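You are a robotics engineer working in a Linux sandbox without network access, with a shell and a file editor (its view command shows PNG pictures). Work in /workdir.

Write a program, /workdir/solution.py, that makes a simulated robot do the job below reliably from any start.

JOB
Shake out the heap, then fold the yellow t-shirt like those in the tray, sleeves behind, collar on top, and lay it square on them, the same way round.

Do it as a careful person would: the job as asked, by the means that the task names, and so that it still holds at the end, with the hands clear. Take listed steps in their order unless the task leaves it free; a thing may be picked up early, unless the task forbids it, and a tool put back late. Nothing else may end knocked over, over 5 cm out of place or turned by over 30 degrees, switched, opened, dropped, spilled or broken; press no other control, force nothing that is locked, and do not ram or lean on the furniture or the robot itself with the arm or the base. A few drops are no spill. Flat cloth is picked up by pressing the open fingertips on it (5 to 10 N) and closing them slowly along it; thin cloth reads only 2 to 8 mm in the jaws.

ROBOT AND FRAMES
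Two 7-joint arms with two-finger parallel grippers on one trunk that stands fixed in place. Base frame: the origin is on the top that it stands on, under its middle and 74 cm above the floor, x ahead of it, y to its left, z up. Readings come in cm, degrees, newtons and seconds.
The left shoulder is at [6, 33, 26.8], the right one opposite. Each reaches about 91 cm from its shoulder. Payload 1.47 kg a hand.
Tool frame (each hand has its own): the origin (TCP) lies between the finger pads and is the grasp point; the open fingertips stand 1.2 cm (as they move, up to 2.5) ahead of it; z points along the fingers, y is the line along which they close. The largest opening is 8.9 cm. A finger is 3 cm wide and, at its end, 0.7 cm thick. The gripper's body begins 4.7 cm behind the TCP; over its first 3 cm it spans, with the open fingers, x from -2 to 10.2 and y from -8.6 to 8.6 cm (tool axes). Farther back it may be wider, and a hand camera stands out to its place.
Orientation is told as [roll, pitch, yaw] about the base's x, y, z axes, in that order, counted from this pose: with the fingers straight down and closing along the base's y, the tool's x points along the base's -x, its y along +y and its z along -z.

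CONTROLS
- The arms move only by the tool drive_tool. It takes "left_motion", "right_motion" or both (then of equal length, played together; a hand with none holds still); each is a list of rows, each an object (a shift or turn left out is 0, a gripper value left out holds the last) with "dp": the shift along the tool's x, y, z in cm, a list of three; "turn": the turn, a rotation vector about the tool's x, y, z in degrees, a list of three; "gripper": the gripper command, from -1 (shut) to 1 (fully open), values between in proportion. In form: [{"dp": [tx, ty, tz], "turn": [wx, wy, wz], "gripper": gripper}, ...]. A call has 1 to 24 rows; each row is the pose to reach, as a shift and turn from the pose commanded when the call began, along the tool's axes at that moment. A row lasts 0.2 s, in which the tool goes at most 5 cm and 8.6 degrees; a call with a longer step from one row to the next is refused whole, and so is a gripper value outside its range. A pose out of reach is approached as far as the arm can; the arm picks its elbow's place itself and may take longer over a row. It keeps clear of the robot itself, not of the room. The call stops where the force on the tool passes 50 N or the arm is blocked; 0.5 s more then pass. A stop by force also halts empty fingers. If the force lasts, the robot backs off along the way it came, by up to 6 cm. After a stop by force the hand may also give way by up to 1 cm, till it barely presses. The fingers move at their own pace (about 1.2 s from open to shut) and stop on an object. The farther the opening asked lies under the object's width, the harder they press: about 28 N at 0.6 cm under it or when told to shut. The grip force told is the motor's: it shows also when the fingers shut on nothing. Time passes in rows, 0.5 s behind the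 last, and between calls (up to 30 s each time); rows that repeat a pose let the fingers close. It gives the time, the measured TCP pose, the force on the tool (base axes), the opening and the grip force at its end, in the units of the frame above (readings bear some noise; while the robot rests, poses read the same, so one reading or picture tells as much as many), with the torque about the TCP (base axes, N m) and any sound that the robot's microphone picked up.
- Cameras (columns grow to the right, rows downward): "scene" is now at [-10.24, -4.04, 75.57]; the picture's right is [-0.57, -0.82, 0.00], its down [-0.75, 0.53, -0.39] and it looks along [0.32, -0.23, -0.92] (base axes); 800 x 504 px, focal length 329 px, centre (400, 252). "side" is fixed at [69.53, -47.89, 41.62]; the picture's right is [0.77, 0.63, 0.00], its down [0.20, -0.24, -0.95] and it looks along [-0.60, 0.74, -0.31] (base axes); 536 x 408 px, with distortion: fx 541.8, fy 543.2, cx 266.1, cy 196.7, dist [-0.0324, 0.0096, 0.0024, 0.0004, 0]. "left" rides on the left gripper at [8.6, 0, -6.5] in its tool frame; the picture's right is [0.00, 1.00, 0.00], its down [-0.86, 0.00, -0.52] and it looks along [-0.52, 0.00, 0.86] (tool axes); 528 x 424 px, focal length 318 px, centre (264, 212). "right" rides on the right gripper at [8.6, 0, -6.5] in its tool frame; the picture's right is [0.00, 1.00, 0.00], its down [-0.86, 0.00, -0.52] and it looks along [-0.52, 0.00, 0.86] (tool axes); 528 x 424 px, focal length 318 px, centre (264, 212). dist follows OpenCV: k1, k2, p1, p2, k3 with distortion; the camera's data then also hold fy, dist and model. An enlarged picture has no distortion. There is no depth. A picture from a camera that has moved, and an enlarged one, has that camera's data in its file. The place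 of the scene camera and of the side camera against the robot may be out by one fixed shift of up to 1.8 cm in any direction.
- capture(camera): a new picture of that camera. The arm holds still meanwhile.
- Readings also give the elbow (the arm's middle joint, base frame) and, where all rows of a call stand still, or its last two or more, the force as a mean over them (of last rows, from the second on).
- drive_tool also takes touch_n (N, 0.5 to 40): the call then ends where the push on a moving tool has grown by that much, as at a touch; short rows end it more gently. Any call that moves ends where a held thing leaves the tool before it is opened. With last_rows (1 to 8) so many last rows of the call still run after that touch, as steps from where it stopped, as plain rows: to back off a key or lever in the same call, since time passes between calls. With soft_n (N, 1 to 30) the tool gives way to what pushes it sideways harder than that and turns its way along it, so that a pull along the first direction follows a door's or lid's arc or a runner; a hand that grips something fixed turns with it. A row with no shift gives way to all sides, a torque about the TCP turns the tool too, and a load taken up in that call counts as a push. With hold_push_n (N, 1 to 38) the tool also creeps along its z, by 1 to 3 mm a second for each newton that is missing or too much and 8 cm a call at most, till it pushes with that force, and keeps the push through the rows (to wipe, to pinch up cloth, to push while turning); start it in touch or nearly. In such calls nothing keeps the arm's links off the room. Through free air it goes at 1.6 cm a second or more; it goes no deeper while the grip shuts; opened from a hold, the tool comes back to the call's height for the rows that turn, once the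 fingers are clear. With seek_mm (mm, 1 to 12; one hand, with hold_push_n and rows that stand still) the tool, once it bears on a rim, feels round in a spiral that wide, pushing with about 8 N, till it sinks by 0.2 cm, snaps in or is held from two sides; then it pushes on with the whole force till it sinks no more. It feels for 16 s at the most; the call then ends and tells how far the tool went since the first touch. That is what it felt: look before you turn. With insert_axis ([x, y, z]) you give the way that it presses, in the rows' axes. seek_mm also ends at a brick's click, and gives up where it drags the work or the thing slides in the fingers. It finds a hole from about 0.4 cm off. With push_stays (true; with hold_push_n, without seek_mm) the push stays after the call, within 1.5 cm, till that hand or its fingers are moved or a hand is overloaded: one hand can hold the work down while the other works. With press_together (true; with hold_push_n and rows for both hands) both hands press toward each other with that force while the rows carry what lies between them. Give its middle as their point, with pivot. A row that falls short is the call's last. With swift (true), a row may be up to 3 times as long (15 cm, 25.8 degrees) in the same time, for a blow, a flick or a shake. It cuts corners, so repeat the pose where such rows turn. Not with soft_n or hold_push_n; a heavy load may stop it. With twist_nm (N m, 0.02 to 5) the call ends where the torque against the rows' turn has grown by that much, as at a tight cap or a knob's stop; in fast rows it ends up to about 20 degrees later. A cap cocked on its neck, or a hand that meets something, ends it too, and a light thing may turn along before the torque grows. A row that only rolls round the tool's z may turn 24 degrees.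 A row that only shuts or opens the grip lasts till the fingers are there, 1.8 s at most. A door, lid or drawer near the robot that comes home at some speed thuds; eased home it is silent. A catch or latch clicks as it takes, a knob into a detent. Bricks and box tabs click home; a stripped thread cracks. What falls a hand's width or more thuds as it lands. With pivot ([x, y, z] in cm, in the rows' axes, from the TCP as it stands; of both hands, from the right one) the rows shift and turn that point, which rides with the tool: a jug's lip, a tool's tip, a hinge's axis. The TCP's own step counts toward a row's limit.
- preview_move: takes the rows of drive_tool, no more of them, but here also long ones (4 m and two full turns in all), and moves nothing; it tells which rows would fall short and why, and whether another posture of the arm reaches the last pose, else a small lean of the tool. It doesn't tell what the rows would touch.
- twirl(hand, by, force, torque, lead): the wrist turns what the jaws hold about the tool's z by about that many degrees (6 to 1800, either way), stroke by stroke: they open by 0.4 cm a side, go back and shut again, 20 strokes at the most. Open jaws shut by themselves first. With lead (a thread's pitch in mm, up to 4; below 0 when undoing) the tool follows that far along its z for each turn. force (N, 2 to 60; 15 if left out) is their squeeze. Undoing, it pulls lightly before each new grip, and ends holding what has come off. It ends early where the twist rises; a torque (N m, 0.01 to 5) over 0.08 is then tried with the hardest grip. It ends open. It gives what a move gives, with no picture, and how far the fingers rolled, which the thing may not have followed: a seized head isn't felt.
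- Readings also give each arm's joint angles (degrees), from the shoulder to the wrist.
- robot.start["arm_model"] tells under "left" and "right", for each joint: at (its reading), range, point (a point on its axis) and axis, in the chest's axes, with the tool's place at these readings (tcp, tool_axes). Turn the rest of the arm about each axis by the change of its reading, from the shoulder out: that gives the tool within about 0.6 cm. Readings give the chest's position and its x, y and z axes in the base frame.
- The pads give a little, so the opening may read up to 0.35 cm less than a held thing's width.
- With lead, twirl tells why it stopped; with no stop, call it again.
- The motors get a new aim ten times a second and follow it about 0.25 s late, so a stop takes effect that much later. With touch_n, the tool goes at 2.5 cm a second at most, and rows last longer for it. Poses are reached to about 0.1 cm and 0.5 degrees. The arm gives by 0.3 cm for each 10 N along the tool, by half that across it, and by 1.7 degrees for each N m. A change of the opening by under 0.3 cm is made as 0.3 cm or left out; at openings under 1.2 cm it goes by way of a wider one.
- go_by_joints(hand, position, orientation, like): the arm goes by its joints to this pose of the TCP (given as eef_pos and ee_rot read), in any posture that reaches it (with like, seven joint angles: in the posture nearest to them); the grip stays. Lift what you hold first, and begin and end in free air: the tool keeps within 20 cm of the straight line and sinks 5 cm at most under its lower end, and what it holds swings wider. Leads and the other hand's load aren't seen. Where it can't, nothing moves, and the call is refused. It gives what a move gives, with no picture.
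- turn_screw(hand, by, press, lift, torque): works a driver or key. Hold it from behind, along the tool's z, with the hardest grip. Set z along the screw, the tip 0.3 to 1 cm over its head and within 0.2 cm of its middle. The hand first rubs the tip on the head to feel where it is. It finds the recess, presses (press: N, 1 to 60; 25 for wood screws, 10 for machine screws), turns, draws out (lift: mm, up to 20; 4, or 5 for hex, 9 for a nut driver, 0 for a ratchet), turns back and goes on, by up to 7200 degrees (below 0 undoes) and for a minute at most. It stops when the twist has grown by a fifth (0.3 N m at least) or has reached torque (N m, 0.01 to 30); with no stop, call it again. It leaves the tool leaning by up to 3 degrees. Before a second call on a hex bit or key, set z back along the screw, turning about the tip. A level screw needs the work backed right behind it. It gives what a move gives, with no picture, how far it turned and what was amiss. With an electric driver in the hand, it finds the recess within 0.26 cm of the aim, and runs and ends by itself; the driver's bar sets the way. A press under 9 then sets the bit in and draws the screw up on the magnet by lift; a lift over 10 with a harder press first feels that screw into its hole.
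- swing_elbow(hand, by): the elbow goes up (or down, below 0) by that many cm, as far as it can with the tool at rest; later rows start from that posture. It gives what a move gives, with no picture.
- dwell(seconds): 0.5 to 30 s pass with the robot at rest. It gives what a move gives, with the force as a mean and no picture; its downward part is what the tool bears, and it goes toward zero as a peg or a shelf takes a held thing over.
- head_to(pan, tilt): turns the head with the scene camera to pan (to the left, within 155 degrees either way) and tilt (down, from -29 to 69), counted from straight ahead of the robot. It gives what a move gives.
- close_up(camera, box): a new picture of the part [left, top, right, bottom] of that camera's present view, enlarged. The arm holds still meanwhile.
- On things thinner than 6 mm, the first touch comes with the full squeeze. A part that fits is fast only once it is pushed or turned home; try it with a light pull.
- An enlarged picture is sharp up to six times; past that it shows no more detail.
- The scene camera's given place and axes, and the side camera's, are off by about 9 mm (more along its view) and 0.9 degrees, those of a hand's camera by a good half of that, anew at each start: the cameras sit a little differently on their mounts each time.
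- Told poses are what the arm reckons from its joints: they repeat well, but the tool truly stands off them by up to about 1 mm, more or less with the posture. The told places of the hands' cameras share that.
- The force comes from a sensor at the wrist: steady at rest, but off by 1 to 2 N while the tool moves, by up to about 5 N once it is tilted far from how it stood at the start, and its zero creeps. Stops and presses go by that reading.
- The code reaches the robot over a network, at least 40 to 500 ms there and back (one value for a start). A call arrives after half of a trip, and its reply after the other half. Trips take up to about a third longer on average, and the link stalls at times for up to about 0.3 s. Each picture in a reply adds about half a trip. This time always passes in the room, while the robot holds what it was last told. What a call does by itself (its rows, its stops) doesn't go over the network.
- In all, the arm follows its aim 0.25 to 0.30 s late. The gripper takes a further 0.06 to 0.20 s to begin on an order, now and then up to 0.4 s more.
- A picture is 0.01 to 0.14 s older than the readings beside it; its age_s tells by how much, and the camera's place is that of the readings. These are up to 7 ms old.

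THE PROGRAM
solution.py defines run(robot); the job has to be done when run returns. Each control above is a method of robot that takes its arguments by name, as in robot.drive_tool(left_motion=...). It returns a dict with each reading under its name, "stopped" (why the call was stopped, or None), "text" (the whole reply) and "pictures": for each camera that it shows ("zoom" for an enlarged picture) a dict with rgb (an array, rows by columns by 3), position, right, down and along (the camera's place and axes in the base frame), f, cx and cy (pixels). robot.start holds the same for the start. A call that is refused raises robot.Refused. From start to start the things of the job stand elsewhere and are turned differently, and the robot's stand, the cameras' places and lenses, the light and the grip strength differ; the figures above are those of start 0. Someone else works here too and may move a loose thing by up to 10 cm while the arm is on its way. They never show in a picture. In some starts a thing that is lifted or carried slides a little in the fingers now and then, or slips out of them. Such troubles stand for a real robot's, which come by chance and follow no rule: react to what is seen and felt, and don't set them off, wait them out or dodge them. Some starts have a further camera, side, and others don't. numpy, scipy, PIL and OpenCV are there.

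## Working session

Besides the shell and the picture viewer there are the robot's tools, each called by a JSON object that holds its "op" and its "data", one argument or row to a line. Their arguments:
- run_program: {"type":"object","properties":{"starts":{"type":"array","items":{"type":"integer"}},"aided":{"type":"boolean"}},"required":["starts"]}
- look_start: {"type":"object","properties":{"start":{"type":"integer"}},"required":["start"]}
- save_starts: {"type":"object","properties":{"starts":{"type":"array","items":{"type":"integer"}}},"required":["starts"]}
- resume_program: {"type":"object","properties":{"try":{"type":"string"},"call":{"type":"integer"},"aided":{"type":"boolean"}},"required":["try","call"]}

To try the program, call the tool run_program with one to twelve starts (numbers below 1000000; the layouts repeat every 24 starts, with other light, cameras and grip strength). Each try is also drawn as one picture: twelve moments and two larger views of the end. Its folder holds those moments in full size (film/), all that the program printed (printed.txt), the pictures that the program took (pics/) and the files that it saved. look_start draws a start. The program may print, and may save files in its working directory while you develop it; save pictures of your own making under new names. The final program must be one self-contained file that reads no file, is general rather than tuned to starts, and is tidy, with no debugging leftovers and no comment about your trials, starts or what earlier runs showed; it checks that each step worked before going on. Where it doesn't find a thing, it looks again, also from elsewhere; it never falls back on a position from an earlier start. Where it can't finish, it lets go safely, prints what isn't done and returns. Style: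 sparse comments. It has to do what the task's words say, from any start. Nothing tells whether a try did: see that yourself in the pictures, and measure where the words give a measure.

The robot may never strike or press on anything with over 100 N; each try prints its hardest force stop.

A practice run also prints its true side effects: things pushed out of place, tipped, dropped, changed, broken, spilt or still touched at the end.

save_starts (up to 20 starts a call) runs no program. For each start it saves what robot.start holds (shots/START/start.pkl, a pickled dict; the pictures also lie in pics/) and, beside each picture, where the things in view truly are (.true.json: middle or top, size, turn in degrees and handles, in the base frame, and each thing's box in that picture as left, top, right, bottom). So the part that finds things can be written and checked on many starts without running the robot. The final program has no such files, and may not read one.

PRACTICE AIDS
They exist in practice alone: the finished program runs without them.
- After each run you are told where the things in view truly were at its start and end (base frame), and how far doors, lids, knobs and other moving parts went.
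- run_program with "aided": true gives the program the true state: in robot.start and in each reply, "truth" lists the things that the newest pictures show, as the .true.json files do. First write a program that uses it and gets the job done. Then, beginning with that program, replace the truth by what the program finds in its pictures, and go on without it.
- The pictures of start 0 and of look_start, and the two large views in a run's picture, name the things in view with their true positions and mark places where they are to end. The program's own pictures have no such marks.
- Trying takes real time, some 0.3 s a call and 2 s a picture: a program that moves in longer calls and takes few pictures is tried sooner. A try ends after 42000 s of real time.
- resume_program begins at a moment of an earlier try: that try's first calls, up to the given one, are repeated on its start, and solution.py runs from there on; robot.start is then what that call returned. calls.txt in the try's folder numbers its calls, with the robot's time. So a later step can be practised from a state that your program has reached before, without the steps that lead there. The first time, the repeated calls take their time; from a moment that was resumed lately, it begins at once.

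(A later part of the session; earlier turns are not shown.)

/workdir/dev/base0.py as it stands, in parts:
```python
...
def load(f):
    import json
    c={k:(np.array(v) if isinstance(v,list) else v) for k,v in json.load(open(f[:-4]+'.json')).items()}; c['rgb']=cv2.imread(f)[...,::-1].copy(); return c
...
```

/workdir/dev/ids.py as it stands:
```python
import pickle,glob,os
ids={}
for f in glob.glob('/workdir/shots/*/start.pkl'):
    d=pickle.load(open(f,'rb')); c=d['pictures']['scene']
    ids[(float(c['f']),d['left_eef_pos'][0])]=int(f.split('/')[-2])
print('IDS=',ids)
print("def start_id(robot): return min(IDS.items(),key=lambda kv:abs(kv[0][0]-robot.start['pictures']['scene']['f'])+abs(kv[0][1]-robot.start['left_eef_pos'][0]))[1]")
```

```bash
cd /workdir && cat src/d_job.py; cat dev/f1.py; cat dev/build.sh; cat dev/ev.sh
```

```text
FOLD_SLACK, HALF_FOLD = 0.5, 35.3


class Job:
    def __init__(self, robot):
        self.arms = Arms(robot)
        self.head, self.hands = Head(self.arms), Handler(self.arms)
        self.behind, self.sighted = False, set()
        self.table = self.ground = self.place = self.shirt = None
        self.shaken = self.halved = False
        globals()["FIX"] = lambda: (self.head.correction, self.head.gains)  # DEV

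    def look(self):
        return self.head.look(155, 69) if self.behind else self.head.look()

    def face(self, behind, hands=HANDS):
        """Turns to the front or the back, where the camera is first matched to the fingertips."""
        self.behind = behind
        self.arms.park(behind, hands)
        if behind in self.sighted:
            return
        self.sighted.add(behind)
        for x, y in ((-30, 15), (-50, 9)) if behind else ((34, 26), (52, 9)):
            goals = {hand: pose((x, y * SIDE[hand]), 14, azimuth(hand, (x, y * SIDE[hand])), (0, 35 * SIDE[hand]))
                     for hand in hands}
            self.arms.follow(self.arms.route({hand: swing(hand, self.arms.tip(hand), goal, 3)
                                              for hand, goal in goals.items()}).stages[0], 6.0)
            self.look()
            for hand in hands:
                self.head.sight_fingertips(hand)
        print("calib", np.round(self.head.correction, 3).tolist(), np.round(self.head.misses(self.head.correction), 2).tolist())  # DEV
        self.arms.park(behind, hands)

    def find_pile(self, aims):
        for aim in aims:
            rough = find_pile(self.head.look(*aim), PILE_TOP)
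            pile = rough and find_pile(self.head.zoom(lifted(rough.outline.points, PILE_TOP), 6), PILE_TOP)
            if pile:
                print("pile", pile.frame.origin, pile.frame.angle, pile.size)  # DEV
                return pile
        raise GiveUp("the pile in the tray was not found")

    def pile_aims(self):
        return [(-155, 69), (155, 69), (0, 62)][::1 if self.behind else -1] + [(-80, 69), (80, 69)]

    def survey(self):
        self.arms.park(False)
        self.look()
        self.head.balance_white()
        self.table = Table(self.head.view(self.head.wide))
        front = self.head.wide
        self.face(bool(self.find_pile(self.pile_aims()).frame.origin[0] < 5))
        self.table = Table(self.head.view(front))
        self.table.pile = self.find_pile(self.pile_aims())
        self.ground = Ground(self.table, self.behind)
        self.place = self.ground.folding_place()
        print("table", self.table.frame.angle, self.table.front, self.table.left, self.table.right, "place", self.place.origin, self.place.angle)  # DEV

    def see(self, z=0.6):
        for aim in [(155, 69), (0, 62)][::1 if self.behind else -1] + [(-155, 69), (-70, 62), (70, 62)]:
            rough = find_shirt(self.head.look(*aim), self.table, z)
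            if rough and self.head.shows(rough.points):
                view = self.head.zoom(lifted(rough.points, z), 4)
                return Sight(view, find_shirt(view, self.table, z) or rough, rough)
        raise GiveUp("the yellow shirt was not found on the table")

    def take(self, move, sight):
        def confirm():
            if sight.has_moved(self.head.look(*self.head.aim), self.table):
                raise Setback("the shirt has been moved")
        return self.hands.take(move, confirm)

    def best_cuff(self, sight, hand, weights=1.0):
        points = sight.outline.points
        outer = points + 2.5 * sight.outline.normals
        open_ground = (self.table.clear(outer) > 0) & (self.table.inside(points) > 1)
        radius = length(points - SHOULDER[hand][:2])
        scores = (sight.cuffs() + 0.01) * weights * open_ground * np.interp(radius, (16, 23, 72, 82), (0.01, 1, 1, 0.01))
        print("cuff", hand, scores.max(), sight.edge(scores.argmax()))  # DEV
        return Grip(*sight.edge(scores.argmax()))

    def hang_by_cuffs(self, sight):
        """Draws the shirt out by one cuff, takes the far one too, shakes it and lays it with the hem near."""
        first, second = self.ground.sides
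        working = self.place.origin[0] < 0
        if (sight.outline.centre[0] < -3) != self.behind:
            self.face(not self.behind, [first])
            sight = self.see()
        line = self.ground.dragging_line(first)
        print("line", line.origin, line.angle)  # DEV
        lift, lay = self.take(dragging(first, self.best_cuff(sight, first), line), sight)
        self.hands.carry(lift, 7.0)
        self.behind = working
        self.hands.carry(lay, 5.0)
        sight = self.see()
        far = np.interp(length(sight.outline.points - line.origin), (25, 38), (0.01, 1))
        grip = self.best_cuff(sight, second, far)
        self.take(Move({second: grip}), sight)

        def hanger(width):
            return Hanger({hand: self.arms.tip(hand)[XY] for hand in (first, second)}, width, 30, self.place.moved(33))

        slack = hanger(min(hanger(0).spread, 39))
        self.hands.carry(*self.hands.ways(slack.lift(-17)), 6.0)
        self.hands.carry(*self.hands.ways(hanger(0).ways([(slack.goal.moved(-17), slack.height, 50)])), touch_n=3.5)
        print("spread", slack.spread, hanger(0).spread)  # DEV
        taut = hanger(hanger(0).spread - 2.5)
        shake, lay = self.hands.ways(taut.shake(-17), taut.lay(-1))
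        self.hands.carry(shake, 13.0)
        self.hands.carry(lay, 5.0)
        self.hands.release({hand: 3 * side * self.place.u for hand, side in self.ground.sides.items()})

    def hang_by_hem(self, sight, hem, ends):
        """Shakes the shirt out by its hem and lays it face down at the folding place."""
        grips = [Grip(sight.edge_near(end - 2.4 * side * hem.u)[0], -hem.v) for end, side in zip(ends, (-1, 1))]
        grips = dict(zip(self.ground.sides, grips))
        points = {hand: grip.point for hand, grip in grips.items()}
        hanger = Hanger(points, length(ends[1] - ends[0]) - 4.2, 42, self.place.moved(1.5))
        lift, shake, lay = self.take(Move(grips, hanger.lift(20), hanger.shake(20), hanger.lay(1)), sight)
        self.hands.carry(lift, 6.0)
        self.hands.carry(shake, 13.0)
        self.hands.carry(lay)
        self.hands.release({hand: -2.5 * self.place.v for hand in grips})
        self.shaken, self.shirt = True, self.place

    def fold_side(self, sight, hand, side):
        shirt = self.shirt
        edge, normal = sight.edge_near(shirt.place((side * 21.0, 29.0)))
        grip = Grip(edge, unit(normal + 0.5 * side * shirt.u), 1.9)
        u, v = shirt.local(grip.point)
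        print("side", side, u, v)  # DEV
        end = shirt.place((2 * side * (self.crease() + FOLD_SLACK) - u, v + 1))
        self.hands.carry(*self.take(Move({hand: grip}, {hand: fold_arc(grip.point, end, 2.2)}), sight))
        self.hands.release({hand: -3 * side * shirt.u})

    def crease(self):
        return self.table.pile.size[0] / 2 + 0.5

    def fold_in_half(self, sight):
        shirt = self.shirt
        grips = {hand: Grip(shirt.place((side * (self.crease() - 2.6), 0)), -shirt.v, 2.6, 8)
                 for hand, side in self.ground.sides.items()}
        arcs = {hand: fold_arc(grip.point, grip.point + HALF_FOLD * shirt.v, 3) for hand, grip in grips.items()}
        self.hands.carry(*self.take(Move(grips, arcs), sight))
        self.hands.release({hand: 2.5 * shirt.v for hand in grips})

    def stack(self):
        """Takes the packet at its fold and lays it over onto the pile, which brings the collar on top."""
        pile = self.table.pile = self.find_pile(self.pile_aims())
        sight = self.see(2.0)
        packet = Packet(sight.outline, self.shirt.angle)
        print("packet", packet.frame.origin, packet.frame.angle, packet.size, packet.fill)  # DEV
        fold = packet.frame.moved(-packet.size[1] / 2)
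        grips = {hand: Grip(fold.place((side * 7.3, 0)), -fold.v, 4, 8, 0.9) for hand, side in self.ground.sides.items()}
        goal = Frame(pile.frame.place((0, 2.4 - pile.size[1] / 2)), pile.frame.angle + 180)
        hanger = Hanger({hand: grip.point for hand, grip in grips.items()}, 14.7, 20.5, goal)
        peel, lay = self.take(Move(grips, hanger.peel(-hanger.drop), hanger.lay(-1, PILE_TOP + 2.1)), sight)
        print("stack end", [w[-1] for w in lay.values()])  # DEV
        self.hands.carry(peel)
        self.hands.carry(lay, 2.5)
        self.hands.release({hand: 3 * goal.v for hand in grips})

    def locate(self, sight, folded):
        """Refits the shirt's frame to its outline, with the given sides folded in."""
        model = BODY.copy()
        model[:, 0] = np.clip(model[:, 0], *(side * (self.crease() + 0.3 if side in folded else 30) for side in (-1, 1)))
        self.shirt, misfit = sight.fit(self.shirt, model)
        print("fit", folded, self.shirt.origin, self.shirt.angle, misfit.mean(), misfit.max(), "up", sight.face_up(), np.array([[sight.extent(self.shirt, s, *b) for b in ((0, 5), (10, 20), (26, 38))] for s in (-1, 1)]).round(1).tolist())  # DEV
        return misfit


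def probe(robot):
    a=Arms(robot); a.park(False); a.park(True)
    a.follow(a.route({h:swing(h,a.tip(h),pose(t,t[2],azimuth(h,t))) for h,t in {'left':(-40,-10,14),'right':(-12,-45,30)}.items()}).stages[0],6)
    for lean in((0,0),(-10,5),(-15,12),(-22,20),(-8,25),(-30,5)):
      for y in(-24,-28,-32,-36):
        for x in(-20,-24,-28,-32,-36):
            p=at_tips(pose((x,y),6.5,-160,lean),-1); rows=subdivide({'left':[a.at('left'),p]},8,20)
            t=robot.r.preview_move(**a.motions(rows))['text']; print('PV',lean,x,y,'%.1f'%arm_room('left',p[None])[1][0],t[:330].replace('\n',' '))
def experiment(robot):
    if start_id(robot)==8: return probe(robot)
    J=Job(robot); J.survey()
    def see(): J.arms.park(J.behind); return J.see()
    J.hang_by_cuffs(J.see()); s=see(); h=s.hem(); print('hem',h and (h[0].origin,h[0].angle,h[1]),'up',s.face_up())
    if not h: return
    J.hang_by_hem(s,*h); folded=[]
    for hand,side in J.ground.sides.items():
        s=see()
        if J.locate(s,folded).mean()>1.2: return
        J.fold_side(s,hand,side); folded.append(side)
    s=see()
    if J.locate(s,folded).mean()>1.2: return
    J.fold_in_half(s); J.arms.park(J.behind); J.stack(); J.arms.park(J.behind)
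    J.head.look(*J.pile_aims()[0]); J.head.zoom(lifted(J.table.pile.outline.points,5),7)
    print([t for t in J.arms.call('dwell',seconds=.5).get('truth',[]) if 'yellow' in t['name']])
#!/bin/bash
# build.sh [experiment file]; without one, builds the clean program
cd /workdir
if [ -z "$1" ]; then cat src/*.py | grep -v "# DEV" > solution.py; else
(cat src/*.py dev/hook.py; python3 dev/ids.py; cat "$@"; cat <<'X'

def run(robot):
    out=sys.stdout; sys.stdout=open('log.txt','w',buffering=1)
    try: experiment(Logged(robot))
    except Exception:
        import traceback; traceback.print_exc(file=sys.stdout)
    sys.stdout.close(); sys.stdout=out
X
) > solution.py; fi
python3 -c "import ast;ast.parse(open('solution.py').read())"
#!/bin/bash
# ev.sh run [pattern] : events only
for r in /workdir/runs/$1*; do echo "== $(basename $r) $(grep '^#' $r/log.txt | tail -1 | grep -o 'T[0-9]* t [0-9.]*')"; awk '/^#/{n=$1; if($0~/ t [0-9.]+ [a-zA-Z]/)print; next} /^     [lrT] /{next} {print n,$0}' $r/log.txt | sed 's/array//g; s/  */ /g; s/\([0-9]\.[0-9][0-9]\)[0-9]*/\1/g; s/, approached as far as the arm can//' | grep -v "route margin [3-9]" | grep -E "${2:-.}" | cut -c1-${3:-170}; done
```

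```bash
cd /workdir && cat dev/hook.py dev/lay.py dev/plan.py dev/off.py dev/zs.py dev/sh.py dev/feat.py; ls runs dev; nproc
```

```text
import time, pickle, sys
np.set_printoptions(suppress=True, precision=1, linewidth=200)
class Logged:
    def __init__(s, robot):
        s.r=robot; s.start=robot.start; s.Refused=robot.Refused; s.n=0; s.t0=time.time(); s.tr=None
    def __getattr__(s, name):
        def f(**k):
            s.n+=1
            try: o=getattr(s.r,name)(**k)
            except s.Refused as e:
                print(s.n,name,'REFUSED',e); raise
            ex={a:b for a,b in k.items() if not a.endswith('_motion') and a not in('like','position','orientation')}
            nr=[len(b) for a,b in k.items() if a.endswith('_motion')]
            print('#%d'%s.n,name,nr[:1],ex,'T%.0f'%(time.time()-s.t0),'t',o.get('t'),o.get('stopped') or '',o['text'][:260] if name=='preview_move' else '',flush=True)
            if 'left_eef_pos' in o:
                for h in HANDS:
                    if h+'_motion' in k or k.get('hand')==h:
                        print('    ',h[0],*[o[h+q] for q in('_eef_pos','_ee_rot','_ft_force','_width','_finger_force')],np.round(o[h+'_joint angles']).astype(int))
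                for l in o['text'].split('\n'):
                    if not l.startswith(('t:','left_','right_','chest','head','left joints','right joints')): print('     !',l[:300])
            for t in o.get('truth',[]):
                if 'yellow' in t['name'] and name=='drive_tool':
                    q=str([t.get(a) for a in('own_corners','neck','lies_open','top_z')])
                    if q!=s.tr: print('     T',q)
                    s.tr=q
            for c,p in o.get('pictures',{}).items():
                d=dict(p); d['rgb']=cv2.imencode('.png',p['rgb'])[1]; d['truth']=o.get('truth'); d['fix']=globals().get('FIX',lambda:None)()
                pickle.dump(d,open('p%03d.pkl'%s.n,'wb'))
            return o
        return f
class Obj: pass
PILES={0:(-31.3,-19.6,72),1:(-21.8,-21.2,98),2:(-23.7,-20.1,114),3:(45.3,-28.7,156),4:(-23,-20,110),5:(-25,-21.7,96),6:(-27,-24,100),7:(-29,-22,85),8:(-19.6,-19.8,94),9:(54.1,-27.3,155),10:(-26.5,-21.2,92),11:(-22,-22.2,92),12:(-15.1,-22.8,96),13:(-26.6,-18.1,111),14:(-17,-25,89),15:(-27,-22.7,80),16:(-22.1,-21.6,81),17:(-22,-21,105),18:(42.3,-31.8,170),19:(-24.3,-14.8,110),20:(40.1,-29.8,201),21:(-20,-19,105),22:(31.4,-22.1,104),23:(-27.4,-17.4,116)}
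def layout(n):
    x,y,a=PILES[n]; p=Obj(); p.frame=Frame((x,y),a); p.size=np.array([18.9,22.9]); p.top=4.7
    T=Table.__new__(Table); T.frame=Frame((0,0),0); T.pile=p
    T.front,T.left,T.right={3:(67,41,110),18:(67,41,110),20:(67,41,110),9:(77,40.5,110),22:(90,38,48),0:(41,44,42),16:(41,44,42),19:(51,44,42)}.get(n,(46,44,42))
    return T
exec(open('/workdir/dev/off.py').read()); exec(open('/workdir/dev/lay.py').read())
import time
for n in [int(x) for x in sys.argv[1:]] or (0,1,2,3,6,7,9,12,13,14,18,19,20,22,23):
    T=layout(n); b=T.pile.frame.origin[0]<5; t=time.time(); G=Ground(T,b); F=G.folding_place(); h1,h2=G.sides; L=G.dragging_line(h1); t=time.time()-t
    R={h:rest_pose(h,b) for h in HANDS}; out=[]
    def ev(m,st=R):
        r=m.route(st); out.append('%.1f/%d/%d'%(r.margin,max(length(w[-1][LEAN]) for w in r.stages[1].values()),max(length(w[-1][LEAN]) for w in r.stages[-1].values())))
    ev(dragging(h1,Grip((22,-9),direction(55)) if b else Grip((36,18),direction(145)),L),{h1:rest_pose(h1),h2:R[h2]})
    g={h1:Grip(L.origin,L.v),h2:Grip(L.place((0,46)),L.v)}; H=Hanger({h:x.point for h,x in g.items()},43,30,F.moved(33)); ev(Move(g,H.lift(-17),H.shake(-17),H.lay(-1)))
    g={h:Grip(F.place((s*13.5,3)),-F.v) for h,s in G.sides.items()}; H=Hanger({h:x.point for h,x in g.items()},27.4,42,F.moved(1.5)); ev(Move(g,H.lift(20),H.shake(20),H.lay(1)))
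    for h,s in G.sides.items():
        x=Grip(F.place((s*21,29)),s*F.u); ev(Move({h:x},{h:fold_arc(x.point,F.place((0,30)),2)}))
    g={h:Grip(F.place((s*7,0)),-F.v,2.6,8) for h,s in G.sides.items()}; ev(Move(g,{h:fold_arc(x.point,x.point+35*F.v,3) for h,x in g.items()}))
    g={h:Grip(F.place((s*7.3,21.5)),-F.v,4,8) for h,s in G.sides.items()}; p=T.pile
    H=Hanger({h:x.point for h,x in g.items()},14.7,20.5,Frame(p.frame.place((0,-8.7)),p.frame.angle+180)); ev(Move(g,H.peel(-20.5),H.lay(-1,6.5)))
    print(n,'%.1fs'%t,F.origin,F.angle,'clr %.1f in %.1f'%(T.clear(F.place(SHIRT)).min(),T.inside(F.place(SHIRT)).min()),L.origin.round(),L.angle,*out)
import glob, pickle, sys, os
sys.path.insert(0,'/workdir/dev')
for _f in sorted(glob.glob('/workdir/src/*.py')): exec(compile(open(_f).read(),_f,'exec'))
from mont import mont
np.set_printoptions(suppress=True, precision=2, linewidth=200)
def P(run,n):
    d=pickle.load(open(f'/workdir/runs/{run}/p%03d.pkl'%n,'rb')); d['rgb']=cv2.imdecode(d['rgb'],1); return d
def pics(run): return sorted(int(os.path.basename(f)[1:4]) for f in glob.glob(f'/workdir/runs/{run}/p[0-9]*.pkl'))
def bgr(a): return np.ascontiguousarray(a[...,::-1])
# zs.py cols width run... : zoomed pictures showing the shirt (from 'SEE' marks or all large zooms)
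exec(open('/workdir/dev/off.py').read())
ims=[];lab=[]
for r in sys.argv[3:]:
    sl=slice(None)
    if ':' in r: r,a,b=r.split(':'); sl=slice(int(a) if a else None,int(b) if b else None)
    I=[]
    for n in pics(r):
        p=P(r,n)
        if 450<p['f']<1550 or (p['f']>450 and n>24):
            if View(p,*p['fix']).colours()['yellow'].mean()>.1: I.append((bgr(p['rgb']),f'{r[4:]} {n}'))
    for i,l in I[sl]: ims.append(i); lab.append(l)
mont(ims,'/workdir/view/a.jpg',int(sys.argv[1]),int(sys.argv[2]),lab); print(len(ims))
# sh.py cols width run:n,n run:n  (f prefix = film index)
exec(open('/workdir/dev/off.py').read())
ims=[];lab=[]
for a in sys.argv[3:]:
    r,ns=a.split(':')
    for n in ns.split(','):
        if n[0]=='f': ims.append(sorted(glob.glob(f'/workdir/runs/{r}/film/*'))[int(n[1:])])
        else: n=int(n); n=pics(r)[n] if n<0 else n; ims.append(bgr(P(r,n)['rgb']))
        lab.append(f'{r} {n}')
mont(ims,'/workdir/view/a.jpg',int(sys.argv[1]),int(sys.argv[2]),lab)
exec(open('/workdir/dev/off.py').read()); exec(open('/workdir/dev/lay.py').read())
TB=layout(22); TB.left=TB.right=60
def sight(run,n,z=.6):
    p=P(run,n); fix=p.get('fix') or (np.zeros(9),1.); v=View(p,*fix); o=find_shirt(v,TB,z)
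    return o and Sight(v,o,o)
def draw(s,z=.6):
    v,o=s.view,s.outline; im=bgr(v.picture['rgb']); px=lambda q:tuple(int(x) for x in v.project(lifted(q,z))); c=s.cuffs()
    for q,n,h,k in zip(o.points,o.normals,s.hemmed,c):
        cv2.circle(im,px(q),1,(255,int(255*h),0),-1); cv2.circle(im,px(q+n*3*k),1,(0,0,255),-1)
    cv2.circle(im,px(o.points[c.argmax()]),7,(0,0,255),2); cv2.putText(im,'%.2f up%d A%d'%(c.max(),s.face_up(),o.area),(10,490),0,.9,(255,255,255),2)
    h=s.hem()
    if h: cv2.line(im,px(h[1][0]),px(h[1][1]),(255,0,255),2)
    return im
dev:
base0.py
build.sh
e1.py
e10.py
e11.py
e2.py
e3.py
e4.py
e5.py
e6.py
e7.py
e8.py
e9.py
ev.sh
f1.py
feat.py
hook.py
ids.py
lay.py
log.sh
mont.py
off.py
plan.py
prim.py
sh.py
show.py
src_v0
src_v1
t1.py
zs.py

runs:
002_start1
004_start3
005_start3
007_start1
007_start2
007_start33
007_start4
007_start5
007_start9
008_start0
008_start1
008_start10
008_start17
008_start18
008_start19
008_start2
008_start20
008_start22
008_start3
008_start5
008_start7
009_start9
010_start9
011_start9
012_start9
013_start9
014_start9
015_start9
016_start9
017_start9
018_start9
019_start9
020_start9
021_start1
022_start9
023_start9
024_start0
024_start1
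024_start12
024_start19
024_start22
024_start3
024_start7
024_start8
025_start8
2
```

```bash
cd /workdir && python3 dev/zs.py 6 330 024_start7 024_start12 024_start19 && dev/ev.sh 024_start7 . 200 | head -70; grep -l "u0" dev/e*.py; cat dev/e6.py
```

```text
25
== 024_start7 T2323 t 221.7
#7 pile [-27.8 -20.3] 86.60 [17.8 21.7]
#18 calib [0.44, -0.19, 0.41, -0.04, 0.23, -0.42, 0.31, -0.2, 0.3] [[-0.01, 0.02], [0.01, 0.04], [-0.03, -0.01], [0.03, -0.04]]
#22 pile [-27.9 -21. ] 85.58 [18.1 21.9]
#22 table 0.0 45.5 44.5 41.0 place [-21. 12.] 180.0
#35 calib [0.46, 0.00, 0.34, -0.08, -0.01, -0.32, 0.50, -0.51, 0.34] [[-0.02, 0.03], [0.01, 0.03], [-0.02, -0.01], [0.03, -0.05], [0.01, -0.01], [-0.01, 0.01]]
#38 line [-60. -17.8] 60.0
#38 cuff right 0.92 (([22.4, -7.5]), ([0.5, 0.8]))
#38 take margin 2.89 [([ 22.5, -7.3, 3.1, 148. , 2.1, 3.4, 4.3])]
#48 cuff left 1.07 (([-47.2, 22.1]), ([-0.3, 0.9]))
#48 take margin 9.87 [([ -47.2, 22.3, 3.1, -160.1, -1.4, 3.8, 4.3])]
#55 drive_tool [2] {'touch_n': 3.5} T929 t 88.4 stopped in row 2 (right hand): the force on the tool changed by as much as was asked; the commanded pose now lies on the row's line, as far along as the
#55 ! stopped in row 2 (right hand): the force on the tool changed by as much as was asked; the commanded pose now lies on the row's line, as far along as the tool got
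#55 spread 40.03 47.66
#62 hem (([-28.5, 12.2]), 179.79, [([-28.6, -3.6]), ([-28.5, 28.1])]) up False
#62 take margin 2.14 [([-28.1, -1.2, 3.1, 89.8, 4. , -0. , 4.3]), ([ -28. , 25.4, 3. , -270.2, 4. , -9. , 4.3])]
#75 fit [] [-21.4 12. ] 180.37 0.23 1.15 up False [[16.1, 15.9, 19.1], [16.0, 16.0, 20.0]]
#75 side -1 -17.07 29.67
#75 take margin 3.58 [([-50.7, -7.5, 3.1, 187.7, 0.5, -4. , 4.1])]
#85 fit [-1] [-21.3 11.8] 180.22 0.88 4.17 up False [[15.8, 13.1, 9.9], [15.9, 16.1, 20.1]]
#85 side 1 17.98 29.65
#85 take margin 6.46 [([ -50.6, 31.9, 3.1, -189.3, 0.6, 3.9, 4.1])]
#95 fit [-1, 1] [-21.5 10.9] 178.10 0.94 3.68 up False [[14.9, 12.4, 10.4], [14.8, 10.7, 10.3]]
#95 take margin 1.75 [([-21.6, 3.7, 3. , 268.1, 7.8, -6.4, 4.8]), ([ -21.1, 17.6, 3. , -271.9, 7.8, -6.8, 4.8])]
#107 pile [-28.1 -21.2] 85.60 [18.1 21.9]
#110 packet [-52.6 12.2] 175.74 [25.5 24.2] 0.81
#110 take margin 2.85 [([-41.7, 3.5, 2.8, 85.7, 6.6, -18.5, 6.2]), ([ -40.6, 18.7, 2.9, -274.3, 8. , -0.6, 6.2])]
#115 stack end [([-20.8, -29.9, 8.8, 175.6, 15.6, 9. , 0. ]), ([ -36.1, -28.4, 8.8, -184.4, 0. , 18. , 0. ])]
#118 route margin 2.68
#124 [{'name': 'yellow t-shirt', 'centre': [-28.2, -21.9, 5.7], 'corners': [[-17.0, -10.0, 3.3], [-38.0, -9.0, 2.6], [-40.5, -29.7, 5.3], [-16.0, -31.5, 3.4]], 'top_z': 8.6, 'own_corners': [[-39.9, -2
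def experiment(robot):
    a,H,T,K=setup(robot,CAL9); o=see(a,H,T,z=2)
    pk=Packet(o,-90); print('packet',pk.frame.origin,pk.frame.angle,pk.size,pk.fill)
    pile=find_pile(H.view(H.wide),4.4); pile=find_pile(H.zoom(lifted(pile.outline.points,4),6),4.4); print('pile',pile.frame.origin,pile.frame.angle,pile.size)
    P=pile.frame; turn=wrap(P.angle+180-pk.frame.angle); Lh=20.5; G={}; up={}; lay={}; mid={}
    for h in HANDS:
        g=G[h]=Grip(pk.frame.place((-6.5*SIDE[h],-pk.size[1]/2)),-pk.frame.v,2.8,0.9); end=P.place((6.7*SIDE[h],-pile.size[1]/2+2))
        up[h]=[pose(g.point-g.normal*b,z,0) for b,z in((1,4),(6,11),(14,20),(16,30))]
        l=[pose(end+P.v*b*Lh,4.7+1.8+z*Lh,turn,-P.v*l) for b,z,l in((1,1.2,0),(1,.95,0),(.78,.8,0),(.52,.56,0),(.28,.3,0),(.1,.1,0),(0,0,0))]; lay[h]=l[1:]; mid[h]=l[0]
    c0=(up['left'][-1][XY]+up['right'][-1][XY])/2; c1=(mid['left'][XY]+mid['right'][XY])/2
    mid={h:[pose(Frame(c0+(c1-c0)*t,pk.frame.angle+turn*t).place((-6.7*SIDE[h],0)),31,turn*t) for t in(.25,.5,.75,1)] for h in HANDS}
    u,m,l=K.take(G,up,mid,lay)
    K.carry(u,3); H.zoom(a.tip('right')[:3]-(0,0,10),20); a.call('capture',camera='side')
    K.carry(m,3); K.carry(l,2); H.zoom(lifted(pile.outline.points,4),8)
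    K.release({h:-4*P.v for h in HANDS}); a.park(); H.look(); H.zoom(lifted(pile.outline.points,4),6); a.call('capture',camera='side')
    print([t for t in a.call('dwell',seconds=.5)['truth'] if 'yellow' in t['name']])
```

View /workdir/view/a.jpg

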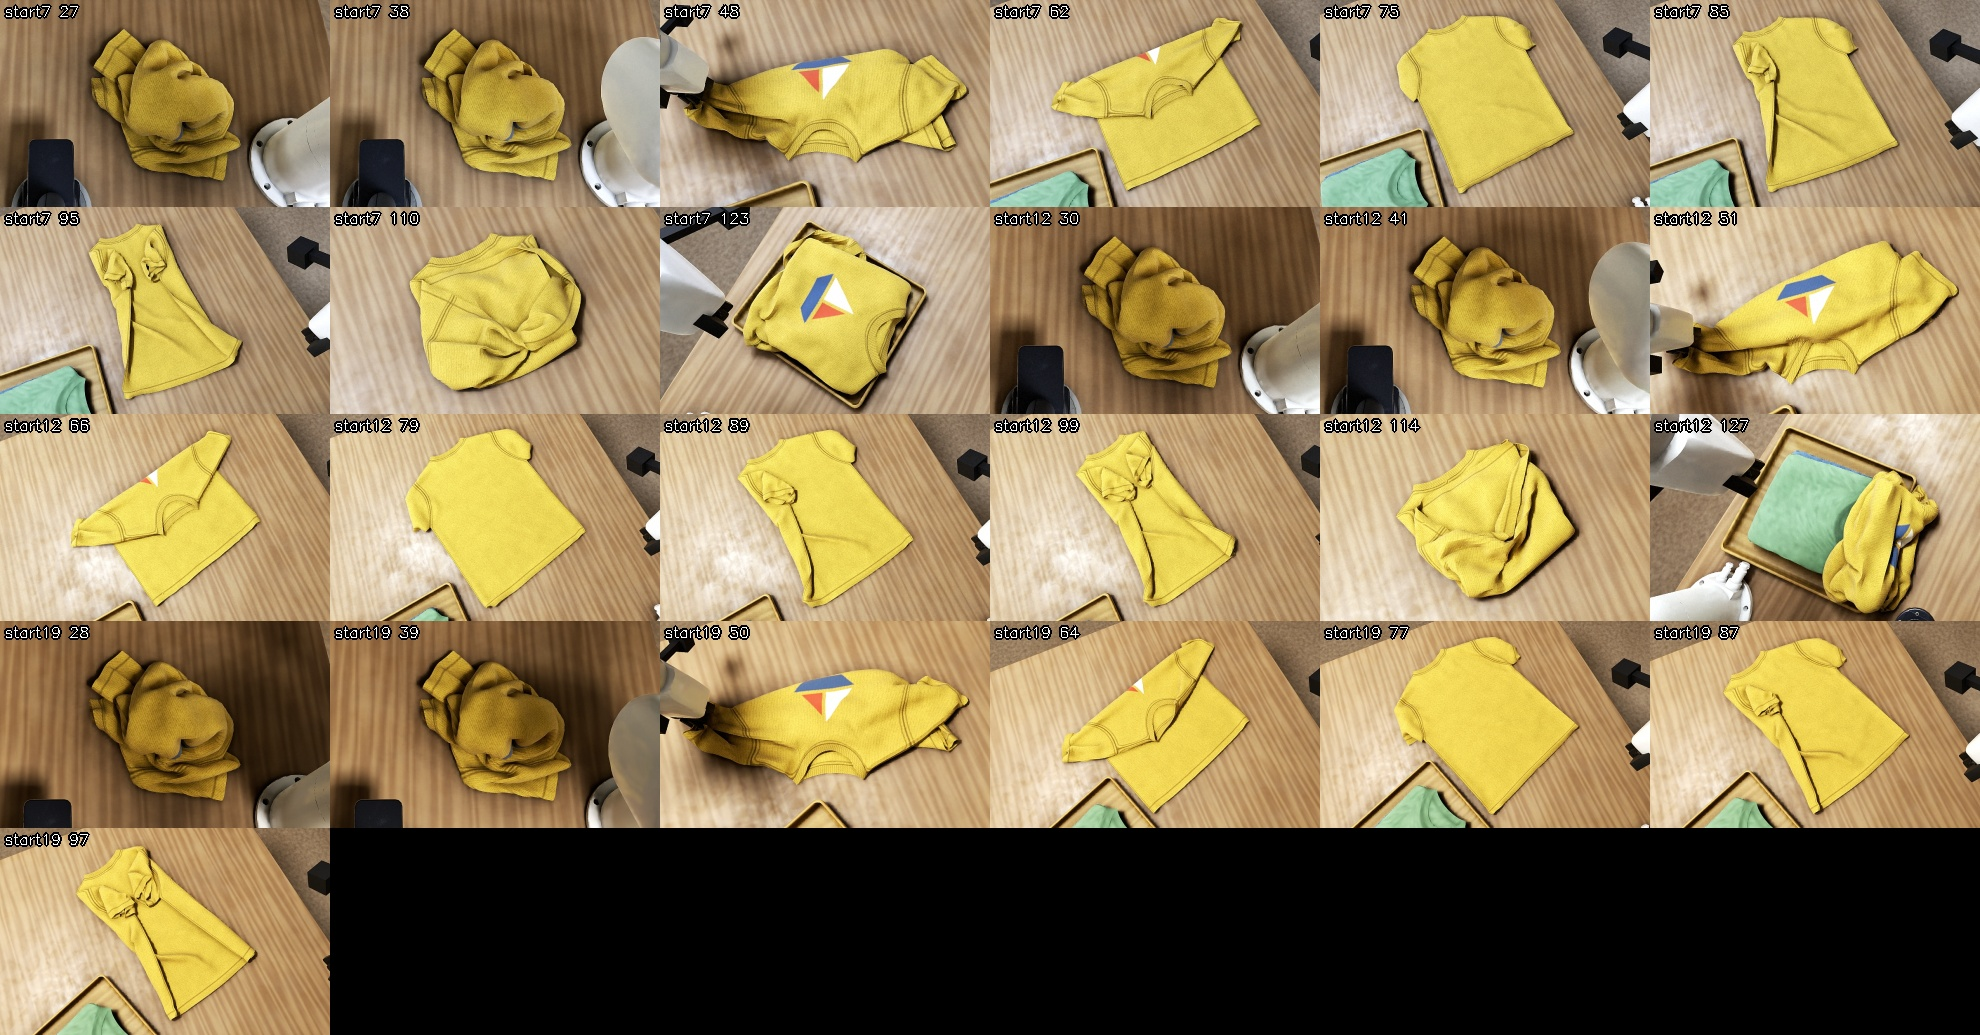

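```bash
cd /workdir && ls -la dev/e*.py; tail -45 runs/014_start9/solution.py 2>/dev/null | head -60; cat dev/e4.py; python3 dev/zs.py 5 400 014_start9 2>&1 | tail -2
```

```text
-rw-r--r-- 1 agent agent 1271 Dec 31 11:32 dev/e1.py
-rw-r--r-- 1 agent agent  975 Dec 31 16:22 dev/e10.py
-rw-r--r-- 1 agent agent 1160 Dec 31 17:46 dev/e11.py
-rw-r--r-- 1 agent agent  939 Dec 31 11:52 dev/e2.py
-rw-r--r-- 1 agent agent  974 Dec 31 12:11 dev/e3.py
-rw-r--r-- 1 agent agent  368 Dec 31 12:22 dev/e4.py
-rw-r--r-- 1 agent agent 1483 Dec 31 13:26 dev/e5.py
-rw-r--r-- 1 agent agent 1455 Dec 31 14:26 dev/e6.py
-rw-r--r-- 1 agent agent 1523 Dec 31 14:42 dev/e7.py
-rw-r--r-- 1 agent agent 1694 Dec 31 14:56 dev/e8.py
-rw-r--r-- 1 agent agent 1806 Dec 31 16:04 dev/e9.py
                    if q!=s.tr: print('     T',q)
                    s.tr=q
            for c,p in o.get('pictures',{}).items():
                d=dict(p); d['rgb']=cv2.imencode('.png',p['rgb'])[1]; d['truth']=o.get('truth'); d['fix']=globals().get('FIX',lambda:None)()
                pickle.dump(d,open('p%03d.pkl'%s.n,'wb'))
            return o
        return f
IDS= {(310.5, 36.24): 3, (335.4, 42.67): 23, (359.7, 39.59): 33, (353.2, 43.93): 8, (309.8, 43.03): 5, (355.2, 43.81): 17, (347.7, 43.71): 265, (328.5, 35.55): 169, (332.8, 41.41): 21, (371.3, 36.52): 217, (325.2, 44.05): 9, (388.2, 37.26): 2, (353.4, 43.7): 145, (302.9, 36.91): 81, (381.5, 34.25): 57, (412.9, 42.54): 11, (311.4, 36.66): 25, (322.6, 37.37): 13, (389.4, 47.05): 6, (408.9, 47.06): 14, (299.2, 41.3): 19, (340.2, 36.88): 97, (349.5, 45.41): 49, (381.6, 35.42): 193, (411.6, 35.76): 7, (329.3, 46.13): 0, (339.7, 36.54): 121, (340.2, 36.56): 22, (308.6, 42.3): 20, (312.3, 43.81): 10, (319.6, 36.17): 18, (333.8, 43.47): 15, (385.4, 41.7): 12, (318.1, 42.42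): 16, (374.0, 43.7): 4, (299.7, 35.81): 73, (351.4, 42.16): 1, (339.2, 35.13): 241}
def start_id(robot): return min(IDS.items(),key=lambda kv:abs(kv[0][0]-robot.start['pictures']['scene']['f'])+abs(kv[0][1]-robot.start['left_eef_pos'][0]))[1]
CAL9=[-0.291, 0.653, 0.377, -0.071, -0.108, 0.199, 0.189, 0.071, -0.124]
def setup(robot,cal):
    a=Arms(robot); H=Head(a); globals()['FIX']=lambda:(H.correction,H.gains)
    a.park(); H.look(); H.balance_white(); H.correction=np.array(cal)
    T=Table(H.view(H.wide)); return a,H,T,Handler(a)
def see(a,H,T,park=HANDS,z=.6):
    a.park(park); o=find_shirt(H.look(),T); v=H.zoom(lifted(o.points,0),4); return find_shirt(v,T,z)
def body(cut):
    P=np.array(SHIRT); P=P[(np.abs(P[:,0])<12.5)|(P[:,1]<24)]
    P[:,0]=np.clip(P[:,0],*cut); return P
def half(F):
    G={h:Grip(F.place((u,0)),-F.v,3,1.0) for h,u in(('left',-6.5),('right',6.5))}
    return G,[{h:fold_arc(G[h].point,G[h].point+36*F.v,4) for h in G}]
def experiment(robot):
    a,H,T,K=setup(robot,CAL9); o=see(a,H,T); F=Frame((35,30),-90); cut=[-30,30]
    for s,shift in((-1,(10,4)),(1,(-2,0))):
        F,d=fit_shirt(o,T,F,body(cut)); L=F.local(o.points); L=L[L[:,1]>24]; c=L[np.argmax(L@(s,0))]; print('fit',F.origin,F.angle,d.mean(),d.max(),c); n=s*F.u
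        G={'left':Grip(F.place((s*15.6,2.5)),n),'right':Grip(F.place(c+((0,1.5) if s<0 else (-.3,-1.5))),n)}
        pull={h:[pose(G[h].point+np.array(shift)*t,z,0) for t,z in((.1,1.2),(.5,1.2),(1,1.0))] for h in G}
        K.carry(K.take(G,pull)[0],2.5)
        o=see(a,H,T,()); F,d=fit_shirt(o,T,Frame(F.origin+shift,F.angle),body(cut)); print('fit',F.origin,F.angle,d.mean(),d.max())
        tips={}
        for h in HANDS:
            p=a.tip(h)[XY]; u,v=F.local(p); print(u,v); tips[h]=fold_arc(p,F.place((s*20-u,v)),1.9 if s<0 or h=='left' else 3)
        K.carry(K.route(tips)); K.release({h:-4*n for h in HANDS}); o=see(a,H,T); cut[s>0]=s*9.4
    F,d=fit_shirt(o,T,F,body(cut)); print('fit',F.origin,F.angle,d.mean(),d.max())
    a.call('dwell',seconds=.5)
    G,st=half(F); K.carry(K.take(G,*st)[0]); K.release({h:4*F.v for h in HANDS}); o=see(a,H,T)
    a.call('dwell',seconds=.5)

def run(robot):
    out=sys.stdout; sys.stdout=open('log.txt','w',buffering=1)
    try: experiment(Logged(robot))
    except Exception:
        import traceback; traceback.print_exc(file=sys.stdout)
    sys.stdout.close(); sys.stdout=out
def experiment(robot):
    a,H,T=setup(robot,CAL9); o=see(a,H,T)
    F,d=fit_shirt(o,T,Frame((35,30),-90)); L=F.local(o.points)
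    c=L[np.argmin(L[:,0])]; print(c)
    side_fold(a,F,-1,'left',np.abs(c),want={'left':-60,'right':60}); o=see(a,H,T)
    a.call('capture',camera='side') if 'side' in robot.start.get('pictures',{}) else None
    a.call('dwell',seconds=.5)
6
```

View /workdir/view/a.jpg

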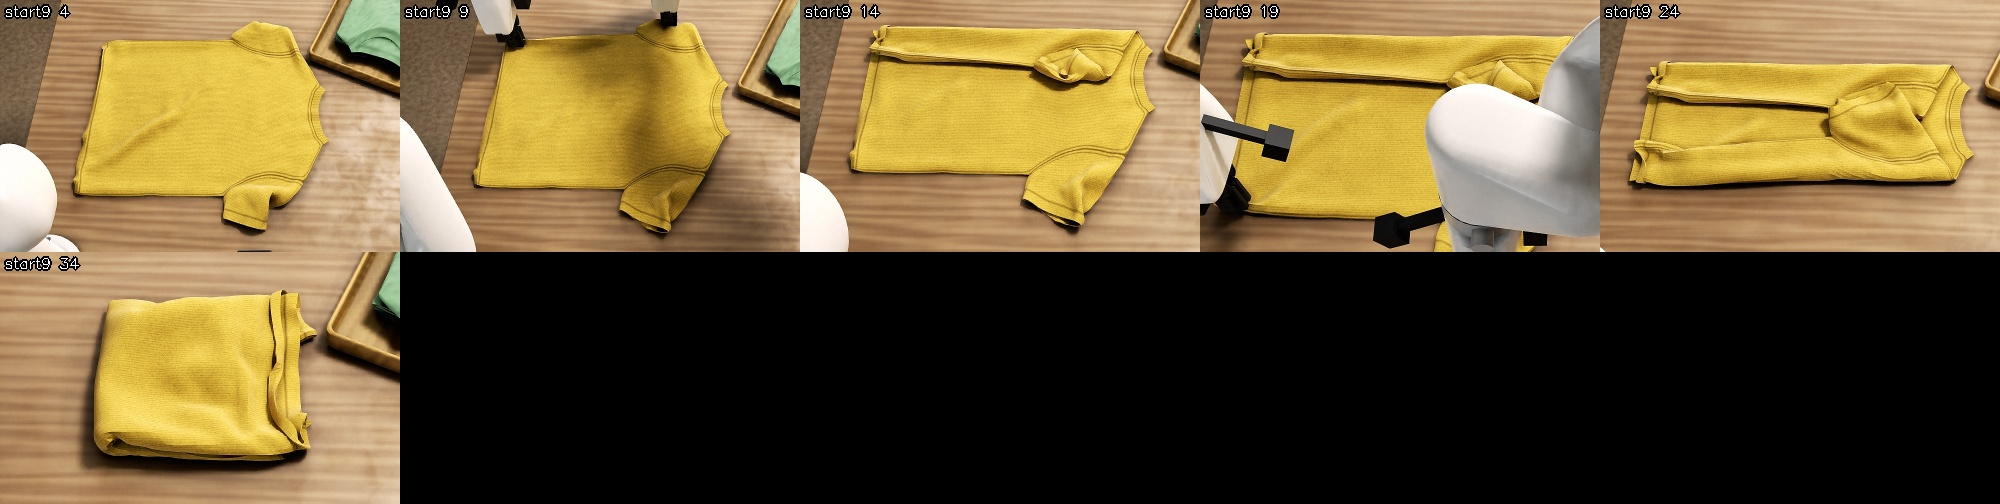

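```bash
cd /workdir && grep -h "preview_move" runs/025_start8/log.txt | grep -v "every row" | sed 's/[0-9.]\+/N/g' | cut -c30-330 | sort | uniq -c | sort -rn | head -8; grep -h "^PV" runs/024_start8/log.txt | grep -v "every row" | head -3; grep -B4 -A3 "out of reach" runs/024_start12/log.txt | cut -c1-260 | head -40; grep -B4 -A1 "out of reach" runs/024_start19/log.txt | cut -c1-260 | head -12; tail -1 runs/020_start9/log.txt
```

```text
PV (0, 0) -20 -28 -4.7 left hand would fall short: row 4 (row 4: the arm would meet the robot's body; short by 1.2 cm and 1.0 degrees; another posture of the arm reaches the last pose)
PV (0, 0) -24 -28 -2.9 left hand would fall short: row 4 (row 4: the arm would meet the robot's body; short by 0.9 cm and 1.0 degrees; another posture of the arm reaches the last pose)
PV (0, 0) -28 -28 -0.9 left hand would fall short: row 3 (row 3: the arm would meet the robot's body; short by 0.8 cm and 1.0 degrees; no clear posture reaches the last pose from here; it does with the tool turned by [-14.0, -5.0, 0.0] degrees about the base axes)
     T [[[-58.7, 7.9, 12.2], [-54.3, -7.8, 18.6], [-53.6, -6.3, 15.3], [-56.3, 3.1, 14.9]], [-51.5, 0.1, 7.3], 0.11, 31.3]
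#121 drive_tool [13] {} T2493 t 253.1  
     l [-28.41, -10.02, 31.9] [-13.2, -6.6, -0.1] [1.2, -0.3, -0.4] 0.68 25.1 [138  10  -4  93 -14  73 -44]
     r [-12.3, -11.09, 31.73] [9.5, 15.5, 2.3] [-0.8, 0.0, -0.3] 0.61 21.9 [143 -56 -12 149  -6  69 -45]
     ! left hand out of reach, approached as far as the arm can: row 12 (row 12: the arm would meet the robot's body; short by 0.9 cm and 2.0 degrees)
     T [[[-30.1, -12.9, 12.8], [-14.2, -15.3, 17.7], [-15.6, -14.1, 14.2], [-24.5, -13.3, 15.3]], [-19.6, -10.1, 8.0], 0.11, 31.7]
#122 drive_tool [18] {} T2531 t 255.1  
     l [-26.04, -11.4, 30.22] [-15.5, -6.8, 5.2] [1.4, -0.3, -0.1] 0.68 24.1 [171  11 -43  98  -9  68 -44]
     r [-9.63, -11.39, 29.85] [10.7, 14.7, 6.9] [-0.8, -0.2, -0.3] 0.61 20.7 [142 -61 -15 154  -8  70 -52]
     ! left hand out of reach, approached as far as the arm can: row 2 (row 2: the arm would meet the robot's body; short by 1.1 cm and 2.0 degrees)
     T [[[-27.5, -14.9, 11.2], [-10.8, -15.7, 15.6], [-12.4, -14.6, 12.3], [-22.0, -14.4, 13.7]], [-17.3, -11.2, 6.2], 0.12, 29.8]
route margin 3.4357690811157227
#123 drive_tool [9] {} T2570 t 258.6  
route margin 3.557384490966797
#73 drive_tool [7] {} T1536 t 127.5  
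     l [-28.7, 30.23, 14.53] [-0.3, -0.1, -71.2] [-0.4, -0.5, 0.3] 2.16 0.0 [140 -21  35 149  15  49 -88]
     r [-20.58, 3.47, 12.46] [8.2, 3.8, -71.2] [0.0, -0.4, -0.2] 2.21 0.2 [160   5 -31 130  -9  45  27]
     ! right hand out of reach, approached as far as the arm can: row 7 (row 7: the arm would meet the robot's body; short by 1.9 cm and 0.0 degrees)
     T [[[-30.9, 31.2, 0.2], [-20.6, 1.5, 1.1], [-49.4, -7.4, 0.1], [-60.6, 21.8, 0.1]], [-65.4, 2.7, 0.2], 0.92, 3.0]
[{'name': 'yellow t-shirt', 'centre': [54.7, -27.1, 6.1], 'corners': [[39.9, -31.1, 4.7], [59.9, -39.1, 7.1], [67.1, -23.8, 7.3], [48.7, -13.8, 3.3]], 'top_z': 8.4, 'own_corners': [[45.3, -31.8, 5.3], [51.7, -20.9, 5.3], [52.9, -22.1, 6.7], [51.3, -22.2, 4.8]], 'lies_open': 0.31, 'neck': [43.8, -20.9, 3.6]}]
```

```bash
cd /workdir && cat dev/e11.py; grep -h "^PV" runs/025_start8/log.txt | head -3 | cut -c1-400; grep -c "^PV" runs/02[45]_start8/log.txt; python3 - <<'E'
import pickle
d=pickle.load(open('shots/12/start.pkl','rb')); print(d.keys()); 
import pprint; pprint.pprint(d['arm_model']['left'],width=200,compact=True)
E
```

```text
def experiment(robot):
    import re
    a=Arms(robot); a.park(False); a.park(True)
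    def pv(h,p):
        t=robot.r.preview_move(**a.motions(subdivide({h:[a.at(h),p]},8,20)))['text']; m=re.search(r'short by ([0-9.]+)',t); S=arm_room(h,p[None])
        if m and not hasattr(pv,'x'): pv.x=print(t)
        return '%.1f,%.0f:%s'%(S[1][0],gap(S[0],arm_room(OTHER[h],a.at(OTHER[h])[None])[0])[0],('X'+m[1]+'b'*('body' in t)) if m else 'ok')
    for left in((-20,50,40),(-52,30,3)):
        a.follow(a.route({h:swing(h,a.tip(h),pose(t,t[2],180*-SIDE[h])) for h,t in {'left':left,'right':(-28,5,8)}.items()}).stages[0],6)
        for lean in((0,0),(-9,-4),(-18,-4),(-8,-15)):
            for y in(20,24,28): print('PV',lean,y,*[pv('right',at_tips(pose((x,y),1,180,lean),-1)) for x in(-20,-24,-28,-32)])
    for h in HANDS:
        a.park(True); o=OTHER[h]
        a.follow(a.route({k:swing(k,a.tip(k),pose(t,t[2],azimuth(k,t))) for k,t in {o:(-15,42*SIDE[o],30),h:(-35,0,30)}.items()}).stages[0],6)
        for z in(29,48):
            for y in(0,10,20): print('PV',h,z,y,*[pv(h,at_tips(pose((x,-y*SIDE[h]),z,-SIDE[h]*150),-1)) for x in(-12,-16,-20,-24,-28,-32)])
PV (0, 0) 20 -2.5,20:X2.8b -0.4,21:ok 0.7,22:ok 2.5,23:ok
PV (0, 0) 24 -2.9,18:X6.0b -1.8,18:ok -0.1,19:ok 1.8,20:ok
PV (0, 0) 28 -4.6,15:X1.1b -2.8,15:ok -0.3,16:X2.0b 0.2,18:X2.9b
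runs/024_start8/log.txt:120
runs/025_start8/log.txt:36
dict_keys(['stopped', 'text', 't', 'left_eef_pos', 'left_ee_rot', 'left_ft_force', 'left_moment', 'left_width', 'left_finger_force', 'left_joint angles', 'left_elbow', 'right_eef_pos', 'right_ee_rot', 'right_ft_force', 'right_moment', 'right_width', 'right_finger_force', 'right_joint angles', 'right_elbow', 'chest position', 'chest axes', 'head pan, tilt', 'pictures', 'arm_model'])
{'at': [37.52, -18.68, -15.89, 132.27, -5.51, 65.82, -155.31],
 'axis': [[0.0, 0.0, -1.0], [0.6091, 0.7931, 0.0], [0.254, -0.195, -0.9473], [0.3801, 0.9208, -0.0877], [-0.829, 0.3811, 0.4093], [0.4177, 0.9086, 0.0], [-0.0003, 0.0002, 1.0]],
 'point': [[6.0, 33.0, 0.0], [6.0, 33.0, 0.0], [-1.44, 38.71, 27.76], [3.23, 36.94, 29.38], [34.8, 23.25, 22.4], [34.8, 23.25, 22.4], [41.71, 20.07, 12.7]],
 'range': [[-175.0, 175.0], [-116.0, 118.0], [-175.0, 175.0], [-3.0, 181.0], [-175.0, 175.0], [-95.0, 178.0], [-175.0, 175.0]],
 'slides': [False, False, False, False, False, False, False],
 'tcp': [41.71, 20.07, -2.28],
 'tool_axes': [[-1.0, -0.0001, -0.0003], [-0.0001, 1.0, -0.0002], [0.0003, -0.0002, -1.0]]}
```

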